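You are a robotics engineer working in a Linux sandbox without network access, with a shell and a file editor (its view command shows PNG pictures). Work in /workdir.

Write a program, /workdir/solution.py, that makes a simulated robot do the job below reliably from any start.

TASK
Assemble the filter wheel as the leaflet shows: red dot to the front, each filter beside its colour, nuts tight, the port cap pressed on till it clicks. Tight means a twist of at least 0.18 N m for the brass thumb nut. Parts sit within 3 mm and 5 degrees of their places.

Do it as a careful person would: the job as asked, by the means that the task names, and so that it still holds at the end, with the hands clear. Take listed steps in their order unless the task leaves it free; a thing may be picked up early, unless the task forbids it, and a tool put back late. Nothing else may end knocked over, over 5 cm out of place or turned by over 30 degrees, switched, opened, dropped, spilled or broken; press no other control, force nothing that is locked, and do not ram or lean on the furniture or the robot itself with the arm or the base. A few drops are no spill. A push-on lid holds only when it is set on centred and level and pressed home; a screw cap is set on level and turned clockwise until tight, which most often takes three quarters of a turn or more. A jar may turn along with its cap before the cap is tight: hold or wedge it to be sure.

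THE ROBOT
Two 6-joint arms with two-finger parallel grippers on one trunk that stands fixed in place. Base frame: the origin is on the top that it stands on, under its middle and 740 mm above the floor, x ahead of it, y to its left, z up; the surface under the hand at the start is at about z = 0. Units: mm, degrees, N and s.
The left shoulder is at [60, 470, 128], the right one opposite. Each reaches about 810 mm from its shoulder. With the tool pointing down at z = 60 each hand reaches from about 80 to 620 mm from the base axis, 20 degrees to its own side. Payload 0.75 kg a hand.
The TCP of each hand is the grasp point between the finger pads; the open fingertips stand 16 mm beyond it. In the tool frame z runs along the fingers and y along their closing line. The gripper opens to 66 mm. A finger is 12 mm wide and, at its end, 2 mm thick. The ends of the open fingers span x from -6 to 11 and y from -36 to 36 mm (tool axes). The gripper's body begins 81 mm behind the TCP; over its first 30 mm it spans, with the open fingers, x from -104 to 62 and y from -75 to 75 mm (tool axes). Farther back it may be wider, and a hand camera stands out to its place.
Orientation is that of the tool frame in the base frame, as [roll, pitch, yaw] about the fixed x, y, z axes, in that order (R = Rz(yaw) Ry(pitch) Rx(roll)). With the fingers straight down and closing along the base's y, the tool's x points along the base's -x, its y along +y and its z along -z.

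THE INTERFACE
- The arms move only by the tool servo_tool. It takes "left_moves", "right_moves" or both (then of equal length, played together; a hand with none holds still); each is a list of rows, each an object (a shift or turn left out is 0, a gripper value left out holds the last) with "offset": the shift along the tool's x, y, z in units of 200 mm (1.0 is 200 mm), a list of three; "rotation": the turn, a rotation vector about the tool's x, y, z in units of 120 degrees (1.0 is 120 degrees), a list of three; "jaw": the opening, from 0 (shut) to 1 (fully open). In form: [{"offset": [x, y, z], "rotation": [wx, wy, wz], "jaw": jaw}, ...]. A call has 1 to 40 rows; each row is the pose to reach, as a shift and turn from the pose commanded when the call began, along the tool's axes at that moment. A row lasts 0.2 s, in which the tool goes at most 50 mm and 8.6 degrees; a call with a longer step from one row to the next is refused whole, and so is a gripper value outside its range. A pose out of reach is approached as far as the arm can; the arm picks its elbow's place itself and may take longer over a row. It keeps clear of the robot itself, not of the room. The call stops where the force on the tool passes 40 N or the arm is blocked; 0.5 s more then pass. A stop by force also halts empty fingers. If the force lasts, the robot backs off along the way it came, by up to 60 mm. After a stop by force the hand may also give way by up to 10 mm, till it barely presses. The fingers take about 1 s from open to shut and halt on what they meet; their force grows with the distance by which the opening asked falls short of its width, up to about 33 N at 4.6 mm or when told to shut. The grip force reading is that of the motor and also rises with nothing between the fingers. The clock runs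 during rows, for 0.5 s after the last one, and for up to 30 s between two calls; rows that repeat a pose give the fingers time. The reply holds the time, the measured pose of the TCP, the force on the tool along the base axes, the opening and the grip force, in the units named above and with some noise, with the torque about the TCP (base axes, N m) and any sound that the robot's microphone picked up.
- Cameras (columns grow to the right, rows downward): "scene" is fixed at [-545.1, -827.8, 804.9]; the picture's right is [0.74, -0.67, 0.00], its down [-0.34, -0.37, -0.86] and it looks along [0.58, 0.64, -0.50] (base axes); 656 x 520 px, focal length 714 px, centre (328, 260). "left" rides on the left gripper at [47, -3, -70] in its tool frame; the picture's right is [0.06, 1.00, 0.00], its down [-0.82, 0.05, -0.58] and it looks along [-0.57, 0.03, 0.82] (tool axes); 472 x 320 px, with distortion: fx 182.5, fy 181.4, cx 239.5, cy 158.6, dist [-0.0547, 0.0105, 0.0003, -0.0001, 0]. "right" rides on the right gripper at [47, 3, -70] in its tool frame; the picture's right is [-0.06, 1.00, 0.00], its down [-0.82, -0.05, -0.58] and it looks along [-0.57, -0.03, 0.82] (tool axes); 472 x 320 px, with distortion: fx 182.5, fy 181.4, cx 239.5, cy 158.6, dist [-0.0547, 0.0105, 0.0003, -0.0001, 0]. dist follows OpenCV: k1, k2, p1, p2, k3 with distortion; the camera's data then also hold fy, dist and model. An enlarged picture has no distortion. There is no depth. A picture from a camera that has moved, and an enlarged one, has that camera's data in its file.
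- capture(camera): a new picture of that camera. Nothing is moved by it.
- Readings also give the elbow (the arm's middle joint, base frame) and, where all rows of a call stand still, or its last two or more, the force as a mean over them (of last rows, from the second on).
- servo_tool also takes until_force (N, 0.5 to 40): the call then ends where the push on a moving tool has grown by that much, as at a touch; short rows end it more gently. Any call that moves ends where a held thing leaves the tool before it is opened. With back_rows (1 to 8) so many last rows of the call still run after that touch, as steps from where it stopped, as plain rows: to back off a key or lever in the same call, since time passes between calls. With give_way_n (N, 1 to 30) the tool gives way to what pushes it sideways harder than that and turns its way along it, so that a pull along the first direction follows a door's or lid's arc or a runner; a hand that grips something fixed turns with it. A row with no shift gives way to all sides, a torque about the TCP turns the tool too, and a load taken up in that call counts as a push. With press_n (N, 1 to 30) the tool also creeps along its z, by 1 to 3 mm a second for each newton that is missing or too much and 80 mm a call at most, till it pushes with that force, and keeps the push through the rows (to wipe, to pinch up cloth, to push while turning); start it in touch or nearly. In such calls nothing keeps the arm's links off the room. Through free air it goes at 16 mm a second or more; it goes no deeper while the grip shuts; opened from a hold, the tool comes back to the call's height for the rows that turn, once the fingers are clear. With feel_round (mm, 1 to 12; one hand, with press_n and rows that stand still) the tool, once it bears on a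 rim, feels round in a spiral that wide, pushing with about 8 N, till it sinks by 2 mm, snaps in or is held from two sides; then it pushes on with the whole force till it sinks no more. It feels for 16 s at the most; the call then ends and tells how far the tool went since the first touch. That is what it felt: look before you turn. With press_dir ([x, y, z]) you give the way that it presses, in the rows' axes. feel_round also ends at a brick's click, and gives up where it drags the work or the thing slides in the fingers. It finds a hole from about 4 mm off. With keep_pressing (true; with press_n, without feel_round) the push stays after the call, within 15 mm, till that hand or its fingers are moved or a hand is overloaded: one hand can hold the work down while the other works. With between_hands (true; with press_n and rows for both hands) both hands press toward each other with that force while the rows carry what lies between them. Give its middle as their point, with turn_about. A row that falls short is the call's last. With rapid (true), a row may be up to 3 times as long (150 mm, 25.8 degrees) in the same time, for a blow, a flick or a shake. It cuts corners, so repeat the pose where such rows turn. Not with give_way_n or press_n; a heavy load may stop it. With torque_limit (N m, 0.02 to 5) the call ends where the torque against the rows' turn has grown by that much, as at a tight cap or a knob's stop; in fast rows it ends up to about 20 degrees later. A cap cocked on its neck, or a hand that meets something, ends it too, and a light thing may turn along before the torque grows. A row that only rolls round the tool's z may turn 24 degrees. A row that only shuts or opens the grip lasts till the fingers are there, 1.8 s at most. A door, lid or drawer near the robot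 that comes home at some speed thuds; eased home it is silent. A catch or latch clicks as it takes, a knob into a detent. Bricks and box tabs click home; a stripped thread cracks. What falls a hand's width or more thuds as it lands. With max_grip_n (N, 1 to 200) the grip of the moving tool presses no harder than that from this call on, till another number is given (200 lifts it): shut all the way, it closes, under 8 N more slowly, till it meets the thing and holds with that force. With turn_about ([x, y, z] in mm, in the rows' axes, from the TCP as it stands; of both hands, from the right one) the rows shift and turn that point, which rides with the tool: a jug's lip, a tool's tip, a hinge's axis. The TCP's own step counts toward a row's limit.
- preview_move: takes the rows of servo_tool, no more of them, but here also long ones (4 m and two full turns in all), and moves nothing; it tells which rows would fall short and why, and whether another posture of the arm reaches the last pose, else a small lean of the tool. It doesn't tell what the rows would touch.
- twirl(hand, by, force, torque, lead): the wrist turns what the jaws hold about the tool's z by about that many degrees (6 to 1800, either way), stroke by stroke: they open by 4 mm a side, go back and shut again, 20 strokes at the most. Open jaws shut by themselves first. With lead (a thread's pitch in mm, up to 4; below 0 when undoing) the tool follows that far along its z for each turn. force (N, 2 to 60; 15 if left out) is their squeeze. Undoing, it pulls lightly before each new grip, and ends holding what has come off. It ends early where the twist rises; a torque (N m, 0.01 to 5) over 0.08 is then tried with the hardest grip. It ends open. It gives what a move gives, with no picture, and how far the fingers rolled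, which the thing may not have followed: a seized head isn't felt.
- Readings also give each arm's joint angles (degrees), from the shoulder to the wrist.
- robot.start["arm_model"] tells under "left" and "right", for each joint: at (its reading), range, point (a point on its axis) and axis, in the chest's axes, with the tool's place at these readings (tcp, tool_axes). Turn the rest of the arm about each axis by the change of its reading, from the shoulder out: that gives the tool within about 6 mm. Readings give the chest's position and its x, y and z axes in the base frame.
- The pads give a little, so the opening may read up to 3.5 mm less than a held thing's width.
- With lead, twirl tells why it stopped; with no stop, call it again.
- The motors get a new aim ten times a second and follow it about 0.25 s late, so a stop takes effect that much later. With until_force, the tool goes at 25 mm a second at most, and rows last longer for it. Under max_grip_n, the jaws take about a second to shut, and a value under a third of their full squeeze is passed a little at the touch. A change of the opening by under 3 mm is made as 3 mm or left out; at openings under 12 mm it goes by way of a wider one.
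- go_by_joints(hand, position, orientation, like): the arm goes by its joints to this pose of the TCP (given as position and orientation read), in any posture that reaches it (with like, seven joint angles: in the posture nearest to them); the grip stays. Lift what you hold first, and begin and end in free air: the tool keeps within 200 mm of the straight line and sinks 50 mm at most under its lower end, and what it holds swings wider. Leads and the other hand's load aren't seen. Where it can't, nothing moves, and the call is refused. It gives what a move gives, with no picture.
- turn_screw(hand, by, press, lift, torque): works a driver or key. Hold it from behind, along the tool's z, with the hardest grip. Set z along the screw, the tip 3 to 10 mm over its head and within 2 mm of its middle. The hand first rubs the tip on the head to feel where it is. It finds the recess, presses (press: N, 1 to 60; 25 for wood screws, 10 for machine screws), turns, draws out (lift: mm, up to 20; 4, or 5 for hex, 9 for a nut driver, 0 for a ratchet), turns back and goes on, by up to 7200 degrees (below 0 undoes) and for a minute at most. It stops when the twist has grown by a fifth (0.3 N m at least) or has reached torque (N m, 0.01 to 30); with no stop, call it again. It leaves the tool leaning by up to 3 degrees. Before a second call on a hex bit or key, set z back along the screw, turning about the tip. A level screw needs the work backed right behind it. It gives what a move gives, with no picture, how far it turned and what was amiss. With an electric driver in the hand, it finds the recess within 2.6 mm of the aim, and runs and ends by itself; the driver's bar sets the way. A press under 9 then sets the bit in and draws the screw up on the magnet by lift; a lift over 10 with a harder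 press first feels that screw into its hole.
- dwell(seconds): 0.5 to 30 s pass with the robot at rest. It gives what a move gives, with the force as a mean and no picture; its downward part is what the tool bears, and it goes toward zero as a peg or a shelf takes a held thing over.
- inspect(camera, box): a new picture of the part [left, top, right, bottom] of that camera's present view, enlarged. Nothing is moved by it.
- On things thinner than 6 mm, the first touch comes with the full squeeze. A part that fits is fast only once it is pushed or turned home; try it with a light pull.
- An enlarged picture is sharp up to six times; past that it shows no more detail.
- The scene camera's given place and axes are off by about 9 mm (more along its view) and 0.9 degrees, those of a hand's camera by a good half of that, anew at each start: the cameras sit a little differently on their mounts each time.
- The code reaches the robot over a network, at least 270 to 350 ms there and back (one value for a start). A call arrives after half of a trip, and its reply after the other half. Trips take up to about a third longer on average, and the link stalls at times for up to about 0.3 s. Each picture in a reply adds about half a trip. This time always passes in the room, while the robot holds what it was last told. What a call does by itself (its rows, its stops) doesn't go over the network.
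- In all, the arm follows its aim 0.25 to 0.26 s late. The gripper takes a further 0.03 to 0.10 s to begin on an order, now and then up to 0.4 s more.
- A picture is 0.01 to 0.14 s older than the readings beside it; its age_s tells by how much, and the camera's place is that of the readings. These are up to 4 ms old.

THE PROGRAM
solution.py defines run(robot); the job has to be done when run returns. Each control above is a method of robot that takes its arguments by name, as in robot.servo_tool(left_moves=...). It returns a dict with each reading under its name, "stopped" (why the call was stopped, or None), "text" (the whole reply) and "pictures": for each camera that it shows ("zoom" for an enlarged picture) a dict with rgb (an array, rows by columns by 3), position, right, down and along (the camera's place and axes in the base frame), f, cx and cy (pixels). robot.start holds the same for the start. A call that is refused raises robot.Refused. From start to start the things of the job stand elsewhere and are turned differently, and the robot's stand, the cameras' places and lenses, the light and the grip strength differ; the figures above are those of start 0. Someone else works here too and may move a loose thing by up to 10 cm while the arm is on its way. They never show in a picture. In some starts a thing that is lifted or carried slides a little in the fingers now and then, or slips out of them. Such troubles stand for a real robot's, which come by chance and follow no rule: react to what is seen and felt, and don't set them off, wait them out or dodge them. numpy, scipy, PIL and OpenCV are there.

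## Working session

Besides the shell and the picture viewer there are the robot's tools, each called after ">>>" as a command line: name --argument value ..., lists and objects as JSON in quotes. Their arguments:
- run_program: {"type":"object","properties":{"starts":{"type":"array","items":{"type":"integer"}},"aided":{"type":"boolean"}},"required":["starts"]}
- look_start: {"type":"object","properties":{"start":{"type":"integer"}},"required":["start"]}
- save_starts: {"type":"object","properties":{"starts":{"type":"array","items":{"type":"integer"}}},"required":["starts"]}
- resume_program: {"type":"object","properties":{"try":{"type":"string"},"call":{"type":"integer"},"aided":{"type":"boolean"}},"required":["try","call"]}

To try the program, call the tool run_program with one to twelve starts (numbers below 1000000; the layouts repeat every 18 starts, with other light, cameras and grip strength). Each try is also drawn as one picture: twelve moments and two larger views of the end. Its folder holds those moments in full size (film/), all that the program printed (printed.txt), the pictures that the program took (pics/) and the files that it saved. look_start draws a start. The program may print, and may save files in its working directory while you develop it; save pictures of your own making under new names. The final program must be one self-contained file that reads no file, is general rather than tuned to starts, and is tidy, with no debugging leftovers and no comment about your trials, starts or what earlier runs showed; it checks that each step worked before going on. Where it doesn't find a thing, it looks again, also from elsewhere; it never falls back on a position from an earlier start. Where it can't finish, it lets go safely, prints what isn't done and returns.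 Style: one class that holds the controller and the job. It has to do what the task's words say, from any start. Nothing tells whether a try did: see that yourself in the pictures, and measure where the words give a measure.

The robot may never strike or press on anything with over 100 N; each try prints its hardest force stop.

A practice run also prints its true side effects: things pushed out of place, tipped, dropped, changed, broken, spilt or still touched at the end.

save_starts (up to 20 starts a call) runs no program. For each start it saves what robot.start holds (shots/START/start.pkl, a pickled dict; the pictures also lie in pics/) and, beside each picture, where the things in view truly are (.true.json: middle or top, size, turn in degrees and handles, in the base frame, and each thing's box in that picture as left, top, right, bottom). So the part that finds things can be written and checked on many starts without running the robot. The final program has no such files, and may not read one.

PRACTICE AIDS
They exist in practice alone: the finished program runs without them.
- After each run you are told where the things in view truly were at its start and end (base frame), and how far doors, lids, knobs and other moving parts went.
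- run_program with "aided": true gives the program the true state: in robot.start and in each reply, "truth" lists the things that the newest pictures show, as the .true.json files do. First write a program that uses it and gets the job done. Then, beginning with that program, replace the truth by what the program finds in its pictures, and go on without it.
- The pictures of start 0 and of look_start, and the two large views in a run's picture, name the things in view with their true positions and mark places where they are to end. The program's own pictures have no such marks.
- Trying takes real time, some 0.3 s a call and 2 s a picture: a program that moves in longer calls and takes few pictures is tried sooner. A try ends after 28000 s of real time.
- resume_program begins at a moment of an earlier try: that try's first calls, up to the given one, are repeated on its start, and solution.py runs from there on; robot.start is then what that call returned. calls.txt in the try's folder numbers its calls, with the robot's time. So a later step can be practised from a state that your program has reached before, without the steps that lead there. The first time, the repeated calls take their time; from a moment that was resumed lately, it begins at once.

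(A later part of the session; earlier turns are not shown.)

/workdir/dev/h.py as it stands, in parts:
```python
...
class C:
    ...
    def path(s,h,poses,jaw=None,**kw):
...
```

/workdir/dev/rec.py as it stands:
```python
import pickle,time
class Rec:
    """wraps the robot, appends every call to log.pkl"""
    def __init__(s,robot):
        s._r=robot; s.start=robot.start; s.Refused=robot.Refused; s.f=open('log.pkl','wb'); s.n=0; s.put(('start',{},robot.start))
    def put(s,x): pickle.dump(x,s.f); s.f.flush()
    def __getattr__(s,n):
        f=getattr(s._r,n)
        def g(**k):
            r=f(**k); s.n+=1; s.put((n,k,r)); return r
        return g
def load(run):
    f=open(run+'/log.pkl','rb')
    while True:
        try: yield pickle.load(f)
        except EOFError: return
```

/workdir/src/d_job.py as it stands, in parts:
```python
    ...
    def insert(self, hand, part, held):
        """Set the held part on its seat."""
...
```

```bash
cd /workdir && cat src/d_job.py
```

```text
    # ------------------------------------------------------------ the table

    def survey(self):
        """Look over the whole table with both hands, each time from other places than before."""
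        views = []
        for hand in HANDS:
            for x, y, yaw in SURVEYS[self.surveys % len(SURVEYS)]:
                self.travel(hand, downward((x, SIDE[hand] * y, 220), SIDE[hand] * yaw), gap=FULL_GAP)
                views.append(self.look(hand))
        self.surveys += 1
        self.park(HANDS[-1])
        return views

    def chart(self, views):
        """Lay the views out on the map, and note where things stand on the table."""
        self.layers = [top_view(dict(view, pose=self.camera_at(view["camera"], view["joints"])))
                       for view in views]
        votes = sum(weight * ((saturation > 0.25) | (abs(bright - 0.92) > 0.32))
                    for _, saturation, bright, weight in self.layers)
        taken = (votes / (sum(layer[3] for layer in self.layers) + 1e-3) > 0.55).astype(np.uint8)
        taken = cv2.morphologyEx(taken, cv2.MORPH_OPEN, np.ones((2, 2)))[::2, ::2] > 0
        self.clutter = MAP[::2, ::2][taken]

    def find_base(self):
        """The rough pose of the base: the square of the table that most looks slate blue."""
        votes = sum(slate(*layer[:3]) * layer[3] for layer in self.layers)
        share = votes / (sum(layer[3] for layer in self.layers) + 0.02) * (MAP[..., 0] < 520)
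        spots = peaks(cv2.blur(cv2.blur(share, (75, 75)), (15, 15)), 0.2, 1000)
        return frame((*spots[0], TABLE_TO_BASE)) if spots else None

    def prepare(self):
        """Survey the table, and calibrate both arms against the base."""
        for hand in HANDS:
            self.park(hand)
            if not any(self.sight_fingers(self.look(hand)) for _ in range(3)):
                raise RuntimeError(f"the {hand} camera does not make out its fingers")
        for _ in SURVEYS:
            views = self.survey()
            self.chart(views)
            self.base = self.find_base()
            if self.base is not None:
                break
        else:
            raise RuntimeError("the base of the filter wheel is not in sight")
        for hand in HANDS:
            self.calibrate(hand)
            self.park(hand)
        self.chart(views)

    def assembly(self):
        """The solids of the base's posts and of the parts that are on it."""
        solids = placed(self.base, [*POST_SOLIDS, SHAFT_SOLID])
        for part in self.fitted:
            own = {WHEEL: WHEEL_SOLIDS, COVER: COVER_SOLIDS}.get(part, [(0, 0, 0, 15, part.extent)])
            solids += placed(self.seat_of(part), own)
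        return solids

    def obstacles(self, spot, spared=0.0):
        """The solids near the spot, leaving out loose things within spared mm of it."""
        slab = [(x, y, -TABLE_TO_BASE, 0, 12) for x, y, _ in grid(span(68, 17), span(68, 17), [0])]
        leaflet = [(210 + 0.73 * z, y, 0, z, 15) for z, y, _ in grid(range(0, 240, 20), span(210, 21), [0])]
        distance = np.linalg.norm(self.clutter - spot[:2], axis=1)
        loose = self.clutter[(distance > spared) & (distance < spared + 90)
                             & (abs(self.clutter - self.base[:2, 3]).max(1) > 95)]
        return np.array([*ROBOT_SOLIDS, *self.assembly(), *placed(self.base, slab),
                         *placed(frame((*self.base[:2, 3], 0)), leaflet),
                         *[(x, y, 0, CLUTTER_HEIGHT, 2) for x, y in loose]])

    def candidates(self, part, layers):
        """Places on the table that look like the part, the likeliest first."""
        scores = likeness(layers, part.colour, part.hole, part.radius)
        offset = abs(MAP - self.base[:2, 3])
        scores[offset.max(-1) < 76 + min(part.extent, 60)] = 0
        scores[(MAP[..., 0] > self.base[0, 3] + 205) & (offset[..., 1] < 200)] = 0
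        for x, y, _, _, radius in ROBOT_SOLIDS:
            scores[np.linalg.norm(MAP - (x, y), axis=-1) < radius + min(part.extent, 60)] = 0
        scores[(MAP[..., 0] > self.base[0, 3] + 205) & (MAP[..., 1] > self.base[1, 3] + 370)] = 0
        scores *= 1 - 0.5 * ramp(MAP[..., 1] - self.base[1, 3], 260, 340)
        return peaks(scores, max(0.1, 0.4 * scores.max()), 1.5 * part.radius)

    def examine(self, hand, part, spot):
        """The pose of the part if it lies at this spot below the hand, else None."""
        wide = top_view(self.look(hand), part.grip[2] - FINGERTIP + 5)
        scores = likeness([wide], part.colour, part.hole, part.radius)
        scores[np.linalg.norm(MAP - spot, axis=-1) > 20] = 0
        spots = peaks(scores, 0.08, 100)
        if not spots:
            dbg("examine", part.name, spot, "no colour")
            return None
        anchor = frame((*spots[0], 0))
        reach = part.extent + 12
        view = self.look(hand, transform(anchor, grid((-reach, reach), (-reach, reach), (0, 15))))
        spread = (3, 3, 1, 0.5, 0.5, 3 if part in KEYED else 0.1)
        fits = []
        for x in (KNOB_X, PORT_X) if part is COVER else (0,):
            pose, match = measure(view, lambda eye: part.edges(eye + (x, 0, 0)) - x * np.eye(6)[0],
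                                  anchor, 10, 180 * (part in KEYED), spread)
            fits.append((pose @ frame((-x, 0, 0)), match))
        pose, match = max(fits, key=lambda option: option[1])
        if part is WHEEL:
            pose, match = measure(view, part.edges, self.red_to_front(view, pose), 2, 2, spread)
        dbg("examine", part.name, spot, scores.max(), match, pose[:3, 3], yaw_of(pose))
        return pose if match > 0.6 else None

    def red_to_front(self, view, wheel):
        """Of the wheel's eight like turns, the one that has its dots where they belong."""
        tones = top_view(view, wheel[2, 3] + WHEEL_TOP)
        dots = transform(wheel, [(*21.46 * way, 0) for way in POCKET_WAYS])
        tones = [at(tone, dots) for tone in tones[:3]]
        likes = np.array([colour(*tones) for colour in list(CELL_COLOURS.values())[:7]])
        turn = np.argmax([np.trace(np.roll(likes, -k, axis=1)) for k in range(8)])
        return wheel @ yawed(45 * turn)

    def find(self, part, hint=None):
        """Find the part on the table and measure it from close by; the hint is tried first."""
        for attempt in range(3):
            if attempt:
                self.chart(self.survey())
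            spots = self.candidates(part, self.layers)[:3]
            spots = spots if hint is None or attempt else [hint, *spots]
            widened = False
            while spots:
                spot = spots.pop(0)
                choice = self.choose_grip(part, frame((spot[0] - part.grip[0], spot[1], 0)))
                if choice is None:
                    continue
                hand, grip = choice
                self.travel(hand, raised(grip, 85 - grip[2, 3]), gap=FULL_GAP)
                pose = self.examine(hand, part, spot)
                if pose is not None:
                    return pose
                if not widened:
                    spots, widened = self.look_round(hand, part, spot) + spots, True
        raise RuntimeError(f"the {part.name} is not to be found")

    def look_round(self, hand, part, spot):
        """Places near the spot that look like the part, seen afresh from higher up."""
        layers = []
        yaw = yaw_toward(spot - self.shoulder[hand][:2])
        for back in (110, 30):
            over = transform(yawed(yaw, (*spot, 220)), (-back, 0, 0))
            over[0] = max(over[0], 170)
            self.travel(hand, downward(over, yaw))
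            layers.append(top_view(self.look(hand)))
        near = [other for other in self.candidates(part, layers) if np.linalg.norm(other - spot) < 160]
        dbg("round", spot, near)
        return near[:2]

    # ------------------------------------------------------------ choosing

    def seat_of(self, part):
        return getattr(self, part.carrier) @ frame(part.seat)

    def strain(self, hand, pose):
        """A small cost for a wrist that is rolled far round."""
        return (self.rough_posture(hand, pose)[5] / ROLL_LIMIT) ** 4

    def choose_seating(self, hand, part, held):
        """The cost and the pose of the tool that best sets the held part on its seat."""
        solids, points = np.array(self.assembly()), hand_points(part.width + 2 * RELEASE)
        best = np.inf, None
        for turn in [0] if part in KEYED else range(0, 360, 10):
            pose = self.seat_of(part) @ yawed(turn) @ invert(held)
            if self.can_reach(hand, raised(pose, part.entry + HOVER)):
                cost = self.strain(hand, pose) + 5 * crowding(transform(pose, points), solids, 4)
                if part is COVER:
                    cost += 3 * (1 - held[0, 0] * -1)
                best = min(best, (cost, pose), key=lambda option: option[0])
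        return best

    def choose_grip(self, part, lying):
        """The hand and the pose that best take the part, if it can be, straight to its seat."""
        spot = transform(lying, part.grip)
        solids = self.obstacles(spot, part.extent + 10)
        points = hand_points(part.width + 2 * OPENING)
        shift = frame((0 if part in NUTS else -PAD_MIDDLE, 0, 0))
        best = np.inf, None
        for hand in HANDS:
            onward = None
            for lean in (0, 7, 14):
                for yaw in range(0, 360, 15):
                    grip = downward(spot, yaw, lean) @ shift
                    if not self.can_reach(hand, raised(grip, 12)):
                        continue
                    if part in KEYED or onward is None:
                        onward = self.choose_seating(hand, part, invert(grip) @ lying)[0]
                    cost = (self.strain(hand, grip) + crowding(transform(grip, points), solids, 10)
                            + (FERRY_COST + lean if lean else min(onward, FERRY_COST))
                            + np.linalg.norm(self.wrist_offset(hand, grip)) / 300)
                    best = min(best, (cost, (hand, grip)), key=lambda option: option[0])
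        return best[1]

    # ------------------------------------------------------------ handling

    def holds(self, hand, part):
        return -4.5 < self.gap(hand) - part.width < 1.5

    def sight_held(self, hand, part, held):
        """Where the part is in the hand, when it was last at held."""
        reach = part.extent + 5
        box = grid((-reach, reach), (-reach, reach), (0, 18))
        view = self.look(hand, transform(self.tool(hand) @ held, box))
        view["pose"] = self.true_mount(hand)
        turn = 3 if part in KEYED else 0.1
        pose = sweep(view, part.edges, held, grid(span(4, 0.7), span(4, 0.7), span(3, 1)), blur=2.5)
        pose, match, _ = fit(view, part.edges, pose, (2, 2, 2, 3, 3, turn), (8, 5, 3, 2.5))
        dbg("held", match, difference(held, pose), pose[:3, 3])
        return pose if match > 0.5 else held

    def pick(self, hand, part, lying, grip):
        """Take the part up. Gives its pose in the hand."""
        here = self.tool(hand)
        if np.linalg.norm(difference(here, grip)[[0, 1, 5]]) > 40:
            self.travel(hand, raised(grip, 85 - grip[2, 3]))
        self.move(hand, self.within_reach(hand, raised(grip, 45)), gap=part.width + 2 * OPENING)
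        self.arrive(hand, grip)
        self.set_gap(hand, 0)
        dbg("gripped", self.gap(hand))
        if not self.holds(hand, part):
            raise RuntimeError(f"the fingers have not got the {part.name}")
        held = invert(self.tool(hand)) @ lying
        held[1, 3] -= transform(held, part.grip)[1]
        self.clutter = self.clutter[np.linalg.norm(self.clutter - lying[:2, 3], axis=1) > part.extent + 10]
        self.rise(hand)
        return held

    def let_go(self, hand, part):
        """Take the load off the arm, open the fingers a little and go up."""
        self.relax(hand)
        self.set_gap(hand, part.width + 2 * RELEASE)
        pose = self.tool(hand)
        self.move(hand, self.within_reach(hand, raised(pose, 22)), 6)

    def free_spot(self, hand, part, held):
        """The pose at which the hand can set the part down within reach of a hand that fits it."""
        upright = invert(downward(part.grip, 0))
        fitters = [other for other in HANDS if part in KEYED and self.can_reach_seat(other, part)
                   or self.choose_seating(other, part, upright)[1] is not None]
        rim = np.vstack([ring(0, 0, 0, share * (part.extent + 10))[:, :3] for share in (0.3, 0.65, 1)])
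        now = self.tool(hand) @ held
        best = np.inf, None
        for spot in grid(range(100, 460, 12), span(300, 12), [0]):
            if not any(np.linalg.norm(spot[:2] - self.shoulder[other][:2]) < 560 for other in fitters):
                continue
            way = yaw_toward(spot[:2] - self.shoulder[hand][:2]) - yaw_of(self.tool(hand))
            lying = yawed(yaw_of(now) + way, spot)
            pose = lying @ invert(held)
            if not self.can_reach(hand, raised(pose, 25)):
                continue
            cost = np.linalg.norm(spot - now[:3, 3]) / 300
            if cost > best[0]:
                continue
            points = np.vstack([rim + spot, transform(pose, hand_points(part.width + 2 * OPENING))])
            cost += crowding(points, self.obstacles(spot), 20)
            best = min(best, (cost, pose), key=lambda option: option[0])
        dbg("free", best[0], best[1][:3, 3])
        return best[1]

    def can_reach_seat(self, hand, part):
        spot = transform(self.seat_of(part), part.grip) + (0, 0, part.entry + HOVER)
        return self.can_reach(hand, downward(spot, yaw_toward(spot - self.shoulder[hand])))

    def ferry(self, hand, part, held):
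        """Set the part down where it can be taken better. Gives the place."""
        pose = self.free_spot(hand, part, held)
        self.travel(hand, raised(pose, 45))
        held, lying = self.sight_held(hand, part, held), pose @ held
        pose = lying @ invert(held)
        self.move(hand, self.within_reach(hand, raised(pose, 12)), 15)
        self.move(hand, raised(pose, -3), 4, free=False)
        self.let_go(hand, part)
        return transform(lying, part.grip)[:2]

    def sight_carrier(self, hand, part, held):
        """Measure from here the thing that the part goes on."""
        pose = getattr(self, part.carrier)
        view = self.look(hand, transform(pose, grid((-70, 70), (-70, 70), (0, 30))))
        if held is not None and part is not COVER:
            body = np.vstack([ring(0, 0, z, part.extent + 1)[:, :3] for z in (-1, 16)])
            mask = paint(view, view["blind"].astype(np.uint8),
                         transform(invert(self.true_mount(hand)) @ held, body))
            view["blind"] = mask > 0
        others = placed(invert(pose), self.assembly())
        if part.carrier == "wheel":
            cells = [(*cell.seat[:2], WHEEL_TOP, POCKET_FLOOR + 15, 12.7) for cell in self.fitted if cell in CELLS]
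            shape = lambda eye: wheel_edges(eye, cells + others[:6])
            pose = sweep(view, shape, pose, np.zeros((1, 3)), grid([0], [0], span(15, 1)))
        elif part.carrier == "cover":
            shape = lambda eye: cover_edges(eye, [(x, y, EYELET_TOP, 18, 13.5) for x, y in POSTS])
        else:
            shape = lambda eye: base_edges(eye, others[7:])
        found, match, _ = fit(view, shape, pose, (1, 1, 1, 0.3, 0.3, 1))
        dbg("carrier", part.carrier, match, difference(getattr(self, part.carrier) @ frame(part.seat), found @ frame(part.seat)))
        return found if match > 0.55 else None

    def insert(self, hand, part, held):
        """Set the held part on its seat."""
        goal = self.choose_seating(hand, part, held)[1]
        turn = yaw_of(goal @ held) - yaw_of(self.seat_of(part))
        self.travel(hand, raised(goal, part.entry + 35))
        held = self.sight_held(hand, part, held)
        carrier = self.sight_carrier(hand, part, held)
        if carrier is None:
            carrier = getattr(self, part.carrier)
        if part.carrier == "wheel":
            self.wheel = carrier
        seat = yawed(yaw_of(carrier) + turn, transform(carrier, part.seat))
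        goal = seat @ invert(held)
        entry = raised(goal, part.entry)
        self.move(hand, self.within_reach(hand, raised(entry, 2 * HOVER)), 10)
        self.line_up(hand, entry, turn_slack=0.25 if part is COVER else 1.0)
        joints = self.joints(hand)
        drop = self.tool(hand)[2, 3] - entry[2, 3] + 3
        down = self.dip(hand, joints)
        self.follow(hand, [joints + down * depth for depth in np.linspace(0, drop, 5)[1:]], free=False)
        dbg("entered", difference(entry, self.tool(hand)), self.reading[hand + "_ft_force"])
        shift = self.joints(hand) - self.posture(hand, raised(entry, self.tool(hand)[2, 3] - entry[2, 3]))
        depths = np.linspace(self.tool(hand)[2, 3] - goal[2, 3], part.rest - 3, int(part.entry / 4) + 3)[1:]
        self.follow(hand, [self.posture(hand, raised(goal, depth)) + shift for depth in depths], free=False)
        dbg("seated", difference(goal, self.tool(hand)), self.reading[hand + "_ft_force"], news(self.reading))
        return seat, goal

    def sight_seated(self, hand, part, seat):
        """How far the part is from its seat."""
        self.move(hand, self.within_reach(hand, raised(self.tool(hand), 25)), gap=FULL_GAP)
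        reach = part.extent + 8
        view = self.look(hand, transform(seat, grid((-reach, reach), (-reach, reach), (0, 18))))
        pose, match, _ = fit(view, part.edges, seat, (2, 2, 3, 4, 4, 3 if part in KEYED else 0.1), (8, 5, 3, 2.5))
        dbg("check", match, difference(seat, pose))
        return pose

    def install(self, part):
        hint = None
        for attempt in range(6):
            lying = self.find(part, hint)
            hand, grip = self.choose_grip(part, lying)
            try:
                held = self.pick(hand, part, lying, grip)
                if tilt_of(grip) > 1 or self.choose_seating(hand, part, held)[1] is None:
                    hint = self.ferry(hand, part, held)
                    continue
                seat, goal = self.insert(hand, part, held)
                break
            except RuntimeError as trouble:
                dbg("TROUBLE", trouble, self.tool(hand)[:3, 3], self.gap(hand))
                hint = self.tool(hand)[:2, 3]
        else:
            raise RuntimeError("tries")
        if part in NUTS:
            self.screw(hand, part, seat)
        elif part is CAP:
            self.press(hand, part, seat)
        self.let_go(hand, part)
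        pose = self.sight_seated(hand, part, seat)
        if part is WHEEL:
            self.wheel = pose
        if part is COVER:
            self.cover = pose
        self.fitted.append(part)

    def screw(self, hand, part, seat):
        """Turn the nut down stroke by stroke, till it takes the twist."""
        spot = transform(seat, (0, 0, NUT_GRIP))
        waist = self.rough_posture(hand, downward(spot, 0))[0]
        start = downward(spot, STROKE / 2 - SIDE[hand] * waist) @ frame((-0.7, 0, 0))
        turned = 0
        self.relax(hand)
        for _ in range(14):
            self.set_gap(hand, part.width + 10)
            self.roll(hand, SIDE[hand] * (self.joints(hand)[5] - self.posture(hand, start)[5]), 22)
            if (abs(difference(start, self.tool(hand))[:3]) > 1.4).any():
                self.arrive(hand, start, (1.2, 1.2, 1.2))
                self.relax(hand)
            self.set_gap(hand, 0)
            before = self.joints(hand)[5]; miss = difference(start, self.tool(hand))[:3]
            twist = self.roll(hand, 10, 3)
            if twist < 0.15:
                twist = self.roll(hand, STROKE - 10, 10, torque_limit=0.12)
            else:
                twists = [twist] + [self.roll(hand, 1.5, 3) for _ in range(4)]
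                dbg("tight", round(turned), twists, self.gap(hand), difference(start, self.tool(hand))[:3], news(self.reading))
                break
            turned += abs(self.joints(hand)[5] - before)
            dbg("stroke", round(turned), miss, twist, self.gap(hand), difference(start, self.tool(hand))[:3], (self.reading["stopped"] or "")[:60])
        self.set_gap(hand, part.width + 10)

    def press(self, hand, part, seat):
        """Press the cap home with the fingertips."""
        self.let_go(hand, part)
        top = downward(transform(seat, (0, 0, 12 + part.rest + FINGERTIP)), yaw_of(self.tool(hand))) @ frame((-3.4, 0, 0))
        self.move(hand, self.within_reach(hand, raised(top, 14)), gap=14)
        self.arrive(hand, raised(top, 3), (1.5, 1.5, 3))
        for force in (8, 14, 20, 25, 30):
            self.servo(hand, [self.aim[hand]] * 8, press_n=force)
            self.learn_aim(hand)
            dbg("press", force, difference(top, self.tool(hand)), self.reading[hand + "_ft_force"], news(self.reading))
            if "click" in self.reading["text"]:
                break
```

```bash
cd /workdir && cat src/z_dev.py build.sh dev/ed.py dev/show.py dev/truth.py; ls dev runs; nproc
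```

```text
import os, sys, pickle, time, traceback; sys.path.insert(0, '/workdir/dev')
from rec import Rec, load
LOG = open('dbg.txt', 'w'); J = None; RESUME = None
def dbg(*a):
    np.set_printoptions(precision=2, suppress=True, linewidth=200)
    print(f"[{J.robot.n} t{J.reading['clock']:.0f}]", *[f"{x:.2f}" if isinstance(x, (float, np.floating)) else x for x in a], file=LOG, flush=True)
def news(r): return ' | '.join(l for l in r['text'].split('\n') if not l.startswith(('left', 'right', 'clock', 'chest')))
_fit = fit; FITS = open('fits.pkl', 'wb')
def fit(view, shape, pose, spread, *a, **k):
    out = _fit(view, shape, pose, spread, *a, **k)
    fr = sys._getframe(1); fr = fr.f_back if fr.f_code.co_name == 'measure' else fr; who = fr.f_code.co_name
    if who not in ('sight_base', 'sight_fingers'):
        seen = invert(view['pose']) @ out[0]; im = view['rgb'][..., ::-1].copy(); px = project(view, transform(seen, shape(invert(seen)[:3, 3])[:, :3]))
        for p, c in zip(px, lookup(view, view['blind'], px)[1]):
            if c: cv2.circle(im, tuple(int(v) for v in p.round()), 1, (0, 255, 0), -1)
        cv2.imwrite(f'fit_{J.robot.n}_{who}.png', im)
        loc = fr.f_locals
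        pickle.dump((J.robot.n, who, getattr(loc.get('part'), 'name', None), {k: v for k, v in view.items() if k != 'pixels'}, pose, out[:2], {k: v for k, v in loc.items() if isinstance(v, np.ndarray) and v.shape == (4, 4)}), FITS); FITS.flush()
    return out
def snap(name):
    d = {k: v for k, v in J.__dict__.items() if k not in ('robot', 'reading', 'fitted')}
    d['fitted'] = [p.name for p in J.fitted]; d['layers'] = [[np.float16(x) for x in l] for l in d['layers']] if not J.fitted else None
    pickle.dump(d, open(f'state_{J.robot.n}.pkl', 'wb')); dbg('==== ' + name)
_install = FilterWheelJob.install
def install(self, part, *a, **k):
    snap(part.name); return _install(self, part, *a, **k)
FilterWheelJob.install = install
def run(robot):
    global J
    try:
        if RESUME:
            import glob
            folder, call = RESUME; J = FilterWheelJob.__new__(FilterWheelJob); J.__dict__.update(pickle.load(open(f'{folder}/state_{call}.pkl', 'rb')))
            root = [f for f in sorted(glob.glob('/workdir/runs/*_' + folder.split('_')[-1])) if f <= folder and 'bush' in open(f + '/dbg.txt').readline()][-1]
            first = min(glob.glob(root + '/state_*.pkl'), key=lambda f: int(f.split('_')[-1][:-4]))
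            J.layers = [[np.float32(x) for x in l] for l in pickle.load(open(first, 'rb'))['layers']]
            J.fitted = [p for p in STEPS if p.name in J.fitted]; J.robot = Rec(robot); J.robot.n = call
            J.robot.start = next(load(root))[2]
            for n, (_, _, r) in enumerate(load(folder), 0 if folder == root else int(open(folder + '/dbg.txt').readline()[1:].split()[0])):
                if 'left_position' in r: J.reading = r
                if n == call: break
        else:
            J = FilterWheelJob(Rec(robot)); J.prepare()
        EXPERIMENT(J)
    except Exception:
        dbg(traceback.format_exc()); print(traceback.format_exc()[-200:])
    print(len(J.fitted), 'cpu', round(time.process_time()))
def EXPERIMENT(J):
    for part in STEPS[len(J.fitted):]: J.install(part)
    for h in HANDS: J.park(h)
cd /workdir; cat src/a_geo.py src/b_parts.py src/c_ctl.py src/d_job.py src/${1:-z_dev}.py > solution.py; python3 -m pyflakes solution.py 2>/dev/null; python3 -c "import ast;ast.parse(open('solution.py').read())"
import re
def sub(p,a,b,n=1):
    p='/workdir/src/'+p+'.py'; s=open(p).read(); assert s.count(a)>=1,(p,a); assert n!=1 or s.count(a)==1,(p,a,s.count(a)); open(p,'w').write(s.replace(a,b))
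def method(p,name,new):
    """replace a method or function (up to the next def / section mark at its level)"""
    p='/workdir/src/'+p+'.py'; s=open(p).read()
    m=re.search(r'^( *)def '+name+r'\(',s,re.M); ind=m.group(1)
    e=re.search(r'^ {0,%d}[^ \n]'%len(ind),s[s.index('\n',m.end()):],re.M)
    end=len(s) if e is None else s.index('\n',m.end())+e.start()
    tail=s[end:]; gap='' if not tail else '\n' if ind else '\n\n'
    open(p,'w').write(s[:m.start()]+(new.strip('\n')+'\n'+gap if new.strip() else '')+tail)
"""show.py cols scale run:call,call ..."""
import sys,glob,cv2,os,numpy as np; sys.path[:0]=['/workdir/dev','/workdir']
from rec import load; from mont import mont
ims=[]
if os.path.exists('/tmp/m.png'): os.remove('/tmp/m.png')
for a in sys.argv[3:]:
    run,cs=a.split(':'); run=glob.glob(f'/workdir/runs/{run}*')[0] if '_' not in run else glob.glob('/workdir/runs/'+run.replace('_','_start'))[0]; cs=[int(c) for c in cs.split(',')]; got={}
    for c in cs:
        f=sorted(glob.glob(f'{run}/fit_{c}_*.png'))
        if f: got[c]=cv2.imread(f[-1])
    if len(got)<len(cs):
      for n,(name,k,r) in enumerate(load(run)):
        if n in cs and n not in got and r.get('pictures'): got[n]=next(iter(r['pictures'].values()))['rgb'][...,::-1].copy()
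        if n>=max(cs): break
    for c in cs:
        if c in got: cv2.putText(got[c],f'{run[-3:]}:{c}',(3,14),0,.5,(0,0,255),1); ims.append(got[c])
mont(ims,'/tmp/m.png',int(sys.argv[1]),float(sys.argv[2]))
import json,glob,numpy as np
def truth(s):
    o=[]
    for k in (s%18,s%18+18,s%18+36):
        for f in glob.glob(f'/workdir/shots/{k}/pics/*.true.json'):
            for t in json.load(open(f))['things']:
                if 'centre' in t and not any(t['name']==u['name'] and np.linalg.norm(np.subtract(t['centre'],u['centre']))<8 for u in o): o.append(t)
    return o
JOB=('filter cell','thumb nut','port cap','thrust bush','pocket wheel','wheel cover')
def job(s): return [t for t in truth(s) if any(k in t['name'] for k in JOB)]
dev:
__pycache__
bund.py
cal.py
cal2.py
colors.py
cover.py
dims.py
ed.py
fitbase.py
fitfing.py
fitfing2.py
fitparts.py
h.py
kin.py
play.py
play2.py
rec.py
show.py
truth.py
vis.py

runs:
010_start22
010_start31
011_start100
011_start101
012_start102
012_start103
012_start104
012_start106
012_start90
012_start92
012_start93
012_start96
012_start97
012_start99
013_start106
013_start92
014_start112
014_start114
015_start114
016_start114
017_start106
017_start112
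018_start108
018_start109
018_start111
018_start115
018_start117
018_start120
2
```

```bash
cd /workdir && cat dev/rec.py; ls runs/018_start120 | head -30; sed -n 1,60p runs/018_start120/dbg.txt
```

```text
import pickle,time
class Rec:
    """wraps the robot, appends every call to log.pkl"""
    def __init__(s,robot):
        s._r=robot; s.start=robot.start; s.Refused=robot.Refused; s.f=open('log.pkl','wb'); s.n=0; s.put(('start',{},robot.start))
    def put(s,x): pickle.dump(x,s.f); s.f.flush()
    def __getattr__(s,n):
        f=getattr(s._r,n)
        def g(**k):
            r=f(**k); s.n+=1; s.put((n,k,r)); return r
        return g
def load(run):
    f=open(run+'/log.pkl','rb')
    while True:
        try: yield pickle.load(f)
        except EOFError: return
calls.txt
dbg.txt
film
film.png
fit_108_sight_seated.png
fit_114_examine.png
fit_123_sight_held.png
fit_124_sight_carrier.png
fit_141_sight_seated.png
fit_156_examine.png
fit_165_sight_held.png
fit_166_sight_carrier.png
fit_175_sight_seated.png
fit_182_examine.png
fit_192_sight_held.png
fit_193_sight_carrier.png
fit_208_sight_seated.png
fit_214_examine.png
fit_223_sight_held.png
fit_224_sight_carrier.png
fit_236_sight_seated.png
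fit_242_examine.png
fit_251_sight_held.png
fit_252_sight_carrier.png
fit_261_sight_seated.png
fit_267_examine.png
fit_280_sight_held.png
fit_281_sight_carrier.png
fit_291_sight_seated.png
fit_297_examine.png
[82 t149] ==== bush
[86 t155] examine bush [ 444. -186.] 0.85 0.93 [ 443.41 -187.35    0.67] 0.00
[89 t161] arrive [-0.35  0.19  0.94  0.02 -0.11  0.01]
[90 t162] gripped 20.50
[95 t170] held 0.98 [ 0.21  0.35 -0.38  0.02  0.05  0.  ] [ 1.88 -0.   17.74]
[96 t170] carrier base 0.89 [ 0.1  -0.3  -0.14  0.09 -0.04  0.01]
[98 t174] line [ 0.34 -0.72  0.    0.28 -0.15 -0.07] 10.00
[99 t177] line [0.58 1.32 0.   0.37 0.06 0.23] 6.63
[100 t181] line [-0.5   0.46  0.    0.26  0.35  0.43] 7.12
[101 t184] line [-0.39 -0.22  0.    0.02  0.25  0.83] 7.41
[102 t186] entered [-0.46 -0.65  2.05  0.38 -0.03  0.83] [-1.0, -4.4, 2.0]
[103 t189] seated [-5.53 -0.39 -7.11  0.32 -1.63  0.77] [1.3, 2.4, 16.6] 
[108 t195] check 0.17 [ 0.    0.2  -0.95 -1.26  1.49 -0.  ]
[108 t195] ==== wheel
[114 t203] examine wheel [ 206. -218.] 0.40 0.98 [ 206.64 -220.22    0.07] -78.56
[117 t210] arrive [-0.33  0.86 -1.12  0.08  0.06  0.06]
[118 t212] gripped 25.00
[123 t220] held 0.93 [-0.09  0.18 -0.41  0.17  0.24 -0.15] [ 2.79 -0.   27.82]
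[124 t220] carrier base 0.00 [0. 0. 0. 0. 0. 0.]
[126 t225] line [-1.1  -0.16  0.    0.29 -0.01  0.12] 9.19
[127 t228] line [-0.12 -0.57  0.   -0.16  0.08  0.02] 8.77
[128 t232] line [ 0.69  0.04  0.    0.08 -0.11  0.02] 8.98
[129 t235] line [ 0.38 -0.77  0.   -0.16  0.08  0.02] 8.77
[130 t238] line [ 0.97 -0.39  0.    0.12  0.03 -0.08] 8.49
[131 t242] line [ 0.97 -0.39  0.    0.19  0.34 -0.28] 8.50
[132 t245] line [ 0.56  0.2   0.   -0.01  0.13  0.02] 8.29
[133 t249] line [ 1.16  0.19  0.    0.18  0.16 -0.18] 8.20
[135 t254] entered [-2.91  0.82 -6.48  0.51 -1.13  0.12] [-3.8, -4.8, 10.7]
[136 t257] seated [-12.17  -0.23 -20.09   2.11  -3.9   -0.14] [0.3, 2.0, 26.7] 
[141 t262] check 0.29 [ 0.1  -0.34  2.2  -4.97 -2.38 -1.51]
[141 t262] ==== red cell
[146 t272] examine red cell [ 518. -456.] no colour
[152 t280] round [ 518. -456.] [array([ 496., -374.])]
[156 t284] examine red cell [ 496. -374.] 0.98 0.99 [ 495.1  -374.43   -0.47] -0.00
[159 t290] arrive [ 0.48 -0.11  0.69 -0.1  -0.04 -0.13]
[160 t291] gripped 23.70
[165 t301] held 0.81 [ 0.04  0.04 -0.14  0.64  1.81 -0.  ] [ 1.93  0.03 23.05]
[166 t301] carrier wheel 0.16 [  1.1    9.83  -0.27  -0.03  -0.08 -14.39]
[168 t305] line [-0.1   0.    0.    0.25 -0.02 -0.12] 9.61
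[169 t307] entered [-2.4   5.   -1.76  0.06 -0.3  -0.35] [-4.7, -4.3, 7.1]
[170 t309] seated [-5.38  8.18 -1.83 -0.08 -1.2  -0.57] [-1.4, 0.8, 9.4] 
[175 t315] check 0.19 [-0.77  0.4   2.2  -0.16  1.98  0.  ]
[175 t315] ==== orange cell
[182 t327] examine orange cell [ 564. -344.] 0.98 0.99 [ 562.25 -345.05   -0.19] 0.00
[185 t332] arrive [ 0.63 -0.78  1.4  -0.04  0.05  0.09]
[186 t334] gripped 23.80
[192 t346] held 0.99 [ 0.3  -0.45  0.02  0.44 -0.22 -0.  ] [ 1.17  0.08 21.78]
[193 t346] carrier wheel 0.18 [ 1.29 -0.76 -0.63 -0.02  0.03  1.99]
[195 t351] line [ 1.1   0.31  0.    0.07 -0.1  -0.02] 8.62
[196 t354] line [-0.31  0.69  0.    0.03  0.14 -0.11] 8.43
[197 t358] line [-0.89  0.4   0.   -0.17  0.11 -0.01] 8.62
[198 t361] line [-1.39  0.7   0.   -0.34  0.01  0.2 ] 8.61
[199 t365] line [-2.29  1.11  0.   -0.17  0.32 -0.01] 8.72
[200 t368] line [-0.49  0.4   0.   -0.26  0.06 -0.11] 8.61
[201 t372] line [ 0.4  -0.1   0.   -0.34 -0.21 -0.01] 8.50
[202 t373] entered [ 0.99 -0.33 -3.84  0.37 -0.49 -0.13] [-3.0, -8.4, 10.0]
[203 t375] seated [ 1.22 -0.22 -8.31  0.85 -0.91 -0.12] [-2.8, -7.1, 18.8] 
[208 t380] check 0.19 [-0.25 -1.56 -3.31 -1.21  1.87  0.  ]
[208 t380] ==== yellow cell
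[214 t389] examine yellow cell [ 346. -200.] 0.98 0.95 [ 345.8  -201.5    -0.26] 0.00
```

```bash
cd /workdir && python3 - <<'E'
import sys; sys.path.insert(0,'dev')
from rec import load
for run in ('018_start108','018_start109','018_start111','018_start115'):
    L=list(load('runs/'+run))
    for n,(name,k,r) in enumerate(L):
        t=r.get('text','')
        if 'click' in t.lower() or 'sound' in t.lower() or 'thud' in t.lower() or 'crack' in t.lower():
            print(run,n,name,[l for l in t.split('\n') if 'sound' in l.lower() or 'click' in l.lower() or 'thud' in l.lower()], [x for x in r if 'sound' in x or 'hear' in x])
    print(run,len(L))
print(L[-5][2]['text'])
print(L[-5][2].keys())
E
grep -h -E "press|tight" runs/018_start108/dbg.txt runs/018_start109/dbg.txt runs/018_start111/dbg.txt runs/018_start115/dbg.txt
```

```text
018_start108 858
018_start109 867
018_start111 1029
018_start115 844
2.44 times; it has an f, cx and cy of its own
dict_keys(['stopped', 'text', '2.44 times; it has an f, cx and cy of its own', 'pictures'])
[591 t1059] tight 2166 [0.36, 0.43, 0.37, 0.39, 0.3] 24.90 [0.87 0.42 0.15] 
[722 t1317] tight 2177 [0.21, 0.18, 0.18, 0.17, 0.26] 24.60 [0.37 0.37 0.19] 
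[811 t1504] tight 2178 [0.24, 0.17, 0.13, 0.21, 0.25] 24.40 [ 0.85  0.35 -0.22] 
[844 t1555] press 8 [-0.45  0.23  4.54  0.01 -0.6  -0.24] [-2.7, 2.9, 10.1] heard: snap
[845 t1558] press 14 [-0.46  0.23  4.42  0.11 -0.69 -0.35] [-0.9, 1.8, 16.7] 
[846 t1560] press 20 [-0.37  0.35  4.47  0.1  -1.09 -0.4 ] [-2.5, 4.2, 21.8] 
[847 t1563] press 25 [-0.51  0.41  4.38  0.1  -1.29 -0.42] [-4.3, 5.6, 27.7] 
[848 t1565] press 30 [-0.56  0.5   4.39  0.1  -1.39 -0.43] [-5.1, 8.0, 31.3] 
[644 t1131] tight 2160 [0.25, 0.2, 0.17, 0.14, 0.2] 24.40 [ 0.67 -0.14 -0.27] 
[731 t1304] tight 2173 [0.24, 0.29, 0.33, 0.35, 0.27] 24.60 [-0.43 -0.21  0.48] 
[822 t1485] tight 2187 [0.25, 0.24, 0.19, 0.17, 0.07] 24.80 [ 1.79  0.22 -1.77] 
[853 t1530] press 8 [ 0.47 -0.15  4.18  0.23 -0.19  0.24] [-2.0, 2.7, 9.6] heard: snap
[854 t1532] press 14 [ 0.56 -0.1   4.18  0.22 -0.39  0.25] [-2.6, 3.0, 15.5] 
[855 t1535] press 20 [ 0.56 -0.11  4.17  0.21 -0.69  0.25] [-3.3, 5.6, 22.0] 
[856 t1537] press 25 [ 0.65 -0.07  4.17  0.19 -0.99  0.26] [-3.2, 6.4, 26.0] 
[857 t1540] press 30 [ 0.61  0.01  4.17  0.28 -1.2   0.17] [-5.0, 10.1, 31.9] 
[600 t1025] tight 2168 [0.26, 0.32, 0.3, 0.29, 0.23] 24.50 [ 0.62 -0.06 -0.05] 
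[732 t1260] tight 2231 [0.21, 0.16, 0.15, 0.19, 0.29] 24.50 [-0.04 -0.23 -1.68] 
[1013 t1763] press 8 [-1.85  1.06  3.23  0.06 -0.69 -0.2 ] [-0.8, 2.4, 9.8] 
[1014 t1766] press 14 [-1.58  1.02  4.14  0.05 -0.79 -0.21] [-1.6, 3.1, 17.0] heard: snap
[1015 t1768] press 20 [-1.51  1.09  4.15  0.14 -1.   -0.31] [-2.8, 5.7, 21.8] 
[1016 t1770] press 25 [-1.59  1.05  4.17  0.13 -1.2  -0.22] [-4.1, 6.8, 27.6] 
[1017 t1773] press 30 [-1.73  1.09  4.19  0.12 -1.4  -0.23] [-5.1, 9.0, 32.9] 
[530 t923] tight 2155 [0.37, 0.37, 0.39, 0.41, 0.43] 24.80 [-0.53 -0.14  1.12] 
[662 t1178] tight 2172 [0.38, 0.41, 0.3, 0.32, 0.32] 24.60 [0.13 0.51 0.01] 
[797 t1438] tight 2175 [0.39, 0.34, 0.38, 0.38, 0.4] 24.60 [1.39 0.63 0.13] 
[830 t1493] press 8 [-1.05 -1.14  2.76  0.33 -0.61  0.07] [-0.3, 2.2, 11.1] 
[831 t1496] press 14 [-0.98 -1.08  2.9   0.43 -0.81 -0.02] [0.5, -0.4, 16.0] 
[832 t1498] press 20 [-0.83 -0.96  3.73  0.42 -1.02 -0.11] [-3.2, 6.3, 21.5] heard: snap
[833 t1500] press 25 [-0.83 -0.98  3.8   0.62 -1.32 -0.18] [-5.7, 11.8, 29.9] 
[834 t1503] press 30 [-0.9  -1.04  3.8   0.62 -1.32 -0.18] [-5.1, 14.4, 31.6] 
```

```bash
cd /workdir && python3 dev/show.py 3 1.0 018_120:95,96,108,123,124,141; python3 - <<'E'
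import sys; sys.path.insert(0,'dev')
from rec import load
import numpy as np
L=list(load('runs/018_start120'))
for n in list(range(94,109))+list(range(122,142)):
    name,k,r=L[n]
    if 'right_position' in r:
        h='right' if 'right_moves' in k else 'left'
        print(n,name,h,len(k.get(h+'_moves',[])),r[h+'_position'],r[h+'_orientation'],r[h+'_ft_force'],r[h+'_joint angles'],r[h+'_finger_gap'])
E
```

```text
94 servo_tool right 3 [304.1, -72.1, 112.1] [179.5, 0.7, -118.1] [-0.5, 2.0, 2.8] [58.2, 23.1, 0.0, 80.2, 0.5, 76.1, -3.9] 20.5
97 servo_tool right 3 [304.5, -72.1, 95.7] [179.5, 0.8, -118.1] [0.3, -0.3, 2.8] [58.2, 24.0, 0.0, 82.0, 0.5, 73.3, -3.9] 20.5
98 servo_tool right 5 [304.7, -70.8, 86.6] [179.5, 1.4, -118.3] [0.6, 0.2, 2.6] [58.2, 24.3, 0.0, 83.3, 0.6, 71.1, -3.7] 20.5
99 servo_tool right 13 [304.3, -73.1, 83.2] [179.7, 1.0, -118.6] [-0.8, -1.9, -0.4] [58.2, 24.3, 0.0, 84.0, 0.3, 70.7, -3.3] 20.5
100 servo_tool right 13 [305.4, -72.2, 83.7] [179.9, 1.3, -118.8] [-0.5, -3.5, -1.1] [58.2, 24.3, 0.0, 83.9, 0.2, 70.5, -3.1] 20.5
101 servo_tool right 13 [305.3, -71.5, 84.0] [179.7, 1.5, -119.2] [0.9, -0.9, -0.3] [58.2, 24.3, 0.0, 83.9, 0.4, 70.4, -2.7] 20.5
102 servo_tool right 5 [305.3, -72.3, 74.5] [179.8, 0.5, -119.2] [-1.0, -4.4, 2.0] [58.2, 25.4, 0.0, 83.9, 0.3, 70.2, -2.7] 20.5
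103 servo_tool right 11 [307.7, -67.8, 51.3] [179.8, 2.1, -119.2] [1.3, 2.4, 16.6] [58.2, 27.0, 0.0, 86.1, 0.3, 64.9, -2.7] 17.0
104 servo_tool right 1 [307.7, -67.9, 51.4] [179.8, 2.1, -119.3] [1.1, 2.1, 4.2] [58.3, 26.9, 0.0, 86.2, 0.3, 64.8, -2.6] 17.0
105 servo_tool right 1 [307.9, -67.6, 51.4] [179.8, 2.2, -119.3] [2.5, 2.1, -0.6] [58.3, 26.9, 0.0, 86.2, 0.3, 64.8, -2.6] 29.0
106 servo_tool right 5 [307.9, -68.7, 70.5] [180.0, 2.2, -119.3] [1.0, 0.7, -3.2] [58.3, 25.4, 0.0, 84.8, 0.1, 67.6, -2.5] 29.0
107 servo_tool right 2 [307.4, -68.6, 93.7] [179.9, 2.0, -119.3] [1.5, 0.5, -3.8] [58.3, 24.1, 0.0, 82.2, 0.2, 71.8, -2.6] 65.9
122 servo_tool right 2 [304.0, -71.4, 119.4] [179.7, 0.8, -84.7] [0.0, 1.7, 0.9] [58.2, 23.1, 0.0, 78.8, 0.7, 77.8, -37.2] 25.0
125 servo_tool right 3 [304.6, -71.3, 105.1] [179.7, 0.6, -84.8] [-0.4, 0.4, 1.9] [58.2, 23.9, 0.0, 80.2, 0.6, 75.6, -37.1] 25.0
126 servo_tool right 5 [304.7, -70.1, 96.0] [-179.5, 1.3, -84.7] [3.6, 7.8, 1.8] [58.4, 23.9, 0.0, 82.1, 0.4, 72.7, -37.1] 25.0
127 servo_tool right 13 [303.7, -69.7, 95.6] [-179.4, 1.7, -84.6] [-0.7, -0.6, -1.2] [58.5, 23.6, 0.0, 82.6, 0.5, 72.1, -37.1] 25.0
128 servo_tool right 13 [302.9, -70.3, 95.8] [-179.6, 1.5, -84.6] [0.7, 2.1, -1.2] [58.5, 23.6, 0.0, 82.6, 0.6, 72.4, -37.1] 25.0
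129 servo_tool right 13 [303.2, -69.5, 95.6] [-179.4, 1.7, -84.6] [1.3, 3.1, -0.4] [58.5, 23.6, 0.0, 82.6, 0.6, 72.1, -37.1] 25.0
130 servo_tool right 13 [302.6, -69.9, 95.3] [-179.5, 1.4, -84.5] [1.2, 2.5, 0.7] [58.6, 23.6, 0.0, 82.7, 0.4, 72.3, -37.1] 25.0
131 servo_tool right 13 [302.6, -69.9, 95.3] [-179.2, 1.3, -84.3] [-0.9, -0.5, 0.1] [58.7, 23.6, 0.0, 82.7, 0.1, 72.3, -37.0] 25.0
132 servo_tool right 13 [303.0, -70.5, 95.1] [-179.4, 1.5, -84.6] [-0.8, -1.4, -2.3] [58.5, 23.6, 0.0, 82.7, 0.4, 72.2, -37.0] 25.0
133 servo_tool right 13 [302.4, -70.5, 95.0] [-179.4, 1.3, -84.4] [-0.2, -1.9, -2.7] [58.6, 23.6, 0.0, 82.8, 0.3, 72.3, -37.1] 25.0
134 servo_tool right 13 [303.5, -69.6, 94.9] [-179.4, 1.7, -84.7] [0.1, 2.0, -1.3] [58.4, 23.6, 0.0, 82.8, 0.6, 72.0, -37.0] 25.0
135 servo_tool right 5 [302.2, -68.0, 93.3] [-179.6, 1.8, -84.7] [-3.8, -4.8, 10.7] [58.6, 23.9, 0.0, 82.6, 0.8, 71.9, -37.0] 25.0
136 servo_tool right 8 [302.7, -58.7, 84.6] [-177.9, 4.5, -84.4] [0.3, 2.0, 26.7] [59.0, 23.9, 0.0, 84.4, 1.1, 66.8, -36.9] 25.0
137 servo_tool right 1 [302.7, -58.8, 84.5] [-177.9, 4.5, -84.6] [1.5, 1.4, 2.1] [59.0, 23.9, 0.0, 84.5, 1.0, 66.8, -36.7] 25.0
138 servo_tool right 1 [302.9, -59.0, 84.5] [-177.8, 4.5, -84.6] [0.9, 2.0, 1.0] [59.0, 23.9, 0.0, 84.5, 1.0, 66.8, -36.7] 33.0
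139 servo_tool right 5 [302.5, -59.6, 103.6] [-178.0, 4.3, -84.6] [1.2, 1.0, -3.9] [59.0, 22.8, 0.0, 82.4, 1.0, 70.2, -36.7] 33.0
140 servo_tool right 2 [302.7, -59.1, 127.9] [-177.9, 4.4, -84.5] [0.1, 0.9, -4.1] [59.1, 21.7, 0.0, 79.4, 1.0, 74.2, -36.7] 65.9
```

View /tmp/m.png

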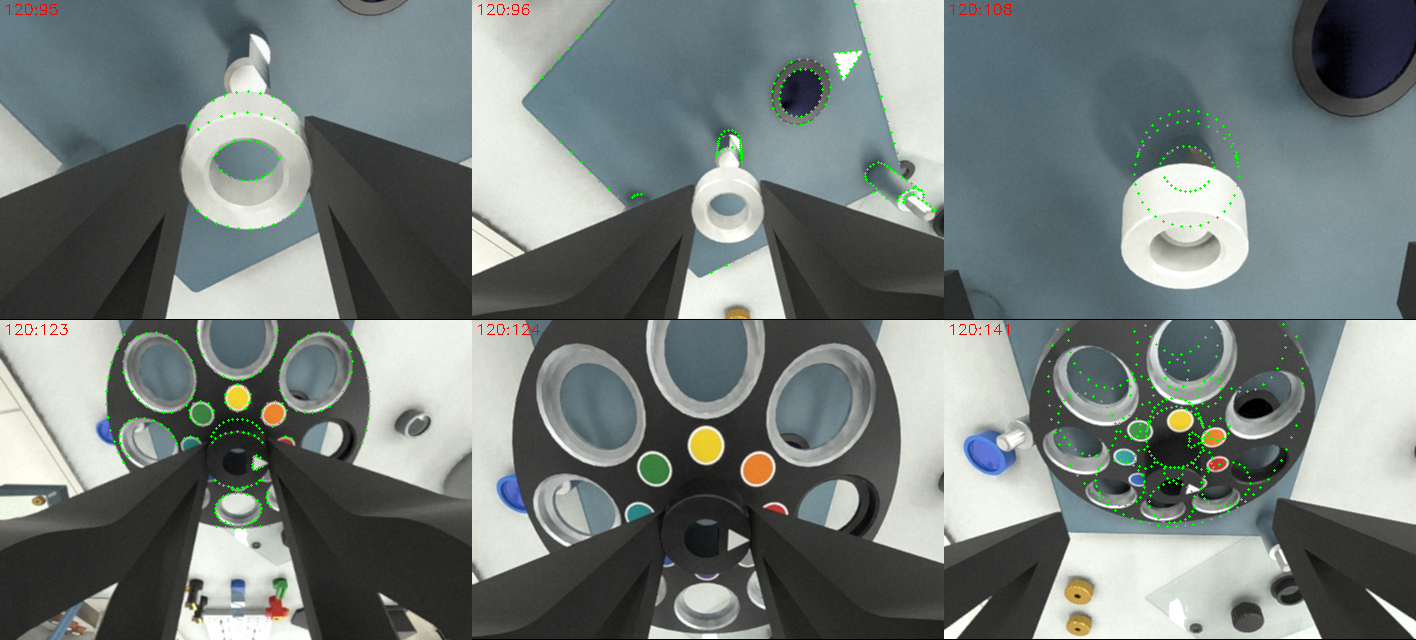

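```bash
cd /workdir && for r in runs/014* runs/017* runs/018_start1{08,09,11,15,17}; do echo $r; grep -A40 -E "==== (bush|wheel)" $r/dbg.txt | awk '/====/{p=$4} /entered|seated/{if(p=="bush"||p=="wheel")print p,$0}' | sort -u | cut -c1-130; done; grep -h TROUBLE runs/01[4-8]*/dbg.txt | cut -c1-200
```

```text
runs/014_start112
bush [124 t238] entered [ 0.09  0.29  2.28  0.42 -0.01  0.37] [-1.4, 2.2, 1.6]
bush [125 t242] seated [-0.45  0.37 -1.43  0.41  0.21  0.67] [-1.8, 3.6, 15.3] 
wheel [154 t296] entered [-0.27 -0.    0.4   0.26 -0.03 -0.14] [-0.1, -0.1, 0.9]
wheel [155 t299] seated [-0.08  0.27  0.55  0.52 -0.18 -0.04] [0.9, 0.0, 12.6] 
runs/014_start114
bush [104 t195] entered [-0.51  0.07  1.82  0.04  0.18  0.1 ] [-1.1, -1.7, 4.8]
bush [105 t199] seated [-0.59  0.07  1.04  0.15  0.07 -0.07] [-1.5, -2.2, 11.3] 
wheel [134 t248] entered [ 0.04  0.    2.48 -0.15  0.24  0.01] [-2.9, -3.3, 0.8]
wheel [135 t251] seated [-0.16 -0.3   0.73 -0.39  0.24 -0.11] [-0.3, 1.1, 6.4] 
runs/017_start106
runs/017_start112
runs/018_start108
bush [100 t187] entered [-0.43  0.22  1.38  0.39 -0.18  0.1 ] [-2.1, 3.7, 4.0]
bush [101 t190] seated [ 0.02  0.44 -0.56  0.53 -0.2   0.2 ] [-0.3, 0.4, 11.3] 
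wheel [152 t290] entered [-0.04  0.51  0.2  -0.46 -0.38  0.21] [-1.3, 2.0, -0.3]
wheel [153 t293] seated [ 0.31  0.2  -0.21 -0.7  -0.27 -0.1 ] [0.2, 0.4, 6.1] 
runs/018_start109
bush [136 t231] entered [ 0.43  0.41  1.95  0.21  0.37 -0.23] [-0.5, 3.3, 0.9]
bush [137 t234] seated [ 0.35  0.51 -0.49  0.24  0.27 -0.25] [0.4, -0.4, 6.9] 
wheel [189 t326] entered [-0.36 -0.59  1.43  0.38  0.02 -0.06] [-2.2, 4.1, 0.5]
wheel [190 t329] seated [-0.46  0.27  1.09  0.29 -0.06 -0.09] [-0.8, 0.7, 3.2] 
runs/018_start111
bush [120 t211] entered [ 0.06  0.19  3.51  0.05  0.15 -0.02] [-2.9, 4.5, -0.5]
bush [121 t214] seated [-0.13  0.75  0.27 -0.02 -0.05 -0.09] [0.9, -0.1, 6.4] 
wheel [171 t296] entered [ 0.4  -0.34  1.87  0.33  0.34  0.04] [-2.0, 4.0, -1.4]
wheel [172 t298] seated [ 0.26  0.15 -0.37  0.17 -0.14 -0.1 ] [0.9, 0.3, 1.5] 
runs/018_start115
bush [100 t181] seated [-0.43 -0.64  0.76  0.31  0.25  0.04] [1.1, 3.1, 11.8] 
bush [99 t178] entered [-0.1  -0.73  1.77  0.32  0.27  0.03] [-2.4, -3.6, 2.4]
wheel [125 t220] entered [-0.52  0.11  1.17 -0.21  0.01  0.21] [1.1, 0.3, 1.3]
wheel [126 t222] seated [-0.23 -1.07  0.1  -0.14 -0.09  0.55] [0.5, 1.8, 8.3] 
runs/018_start117
bush [100 t184] entered [0.09 0.45 3.2  0.08 0.22 0.  ] [-1.1, -2.4, 1.7]
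bush [101 t187] seated [-0.06  1.01 -0.13  0.02  0.02  0.19] [-0.1, -1.1, 12.8] 
wheel [126 t228] entered [ 0.09  0.27  3.26  0.11  0.36 -0.12] [-1.0, -1.6, -0.6]
wheel [127 t230] seated [-0.34  0.37  0.55  0.08  0.17 -0.1 ] [-0.5, -0.1, 8.3] 
[466 t873] TROUBLE the left arm was stopped: stopped in row 4 (left hand): the held thing left the tool; the commanded pose is now the measured one [177.39 176.28 112.39] 0.00
[641 t1545] TROUBLE the right arm was stopped: stopped in row 4 (right hand): the held thing left the tool; the commanded pose is now the measured one [182.34  71.27 113.67] 0.00
[206 t354] TROUBLE the fingers have not got the red cell [395.58 -79.59  21.69] 0.00
[288 t490] TROUBLE the fingers have not got the blue cell [ 188.31 -465.52   62.98] 0.00
[306 t513] TROUBLE the fingers have not got the blue cell [ 189.54 -471.32   50.49] 0.00
[324 t537] TROUBLE the fingers have not got the blue cell [ 191.14 -473.8    59.33] 0.00
[342 t559] TROUBLE the fingers have not got the blue cell [ 190.67 -473.27   63.39] 0.00
[360 t582] TROUBLE the fingers have not got the blue cell [ 190.16 -474.83   66.28] 0.00
[378 t605] TROUBLE the fingers have not got the blue cell [ 192.03 -478.05   62.12] 0.00
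```

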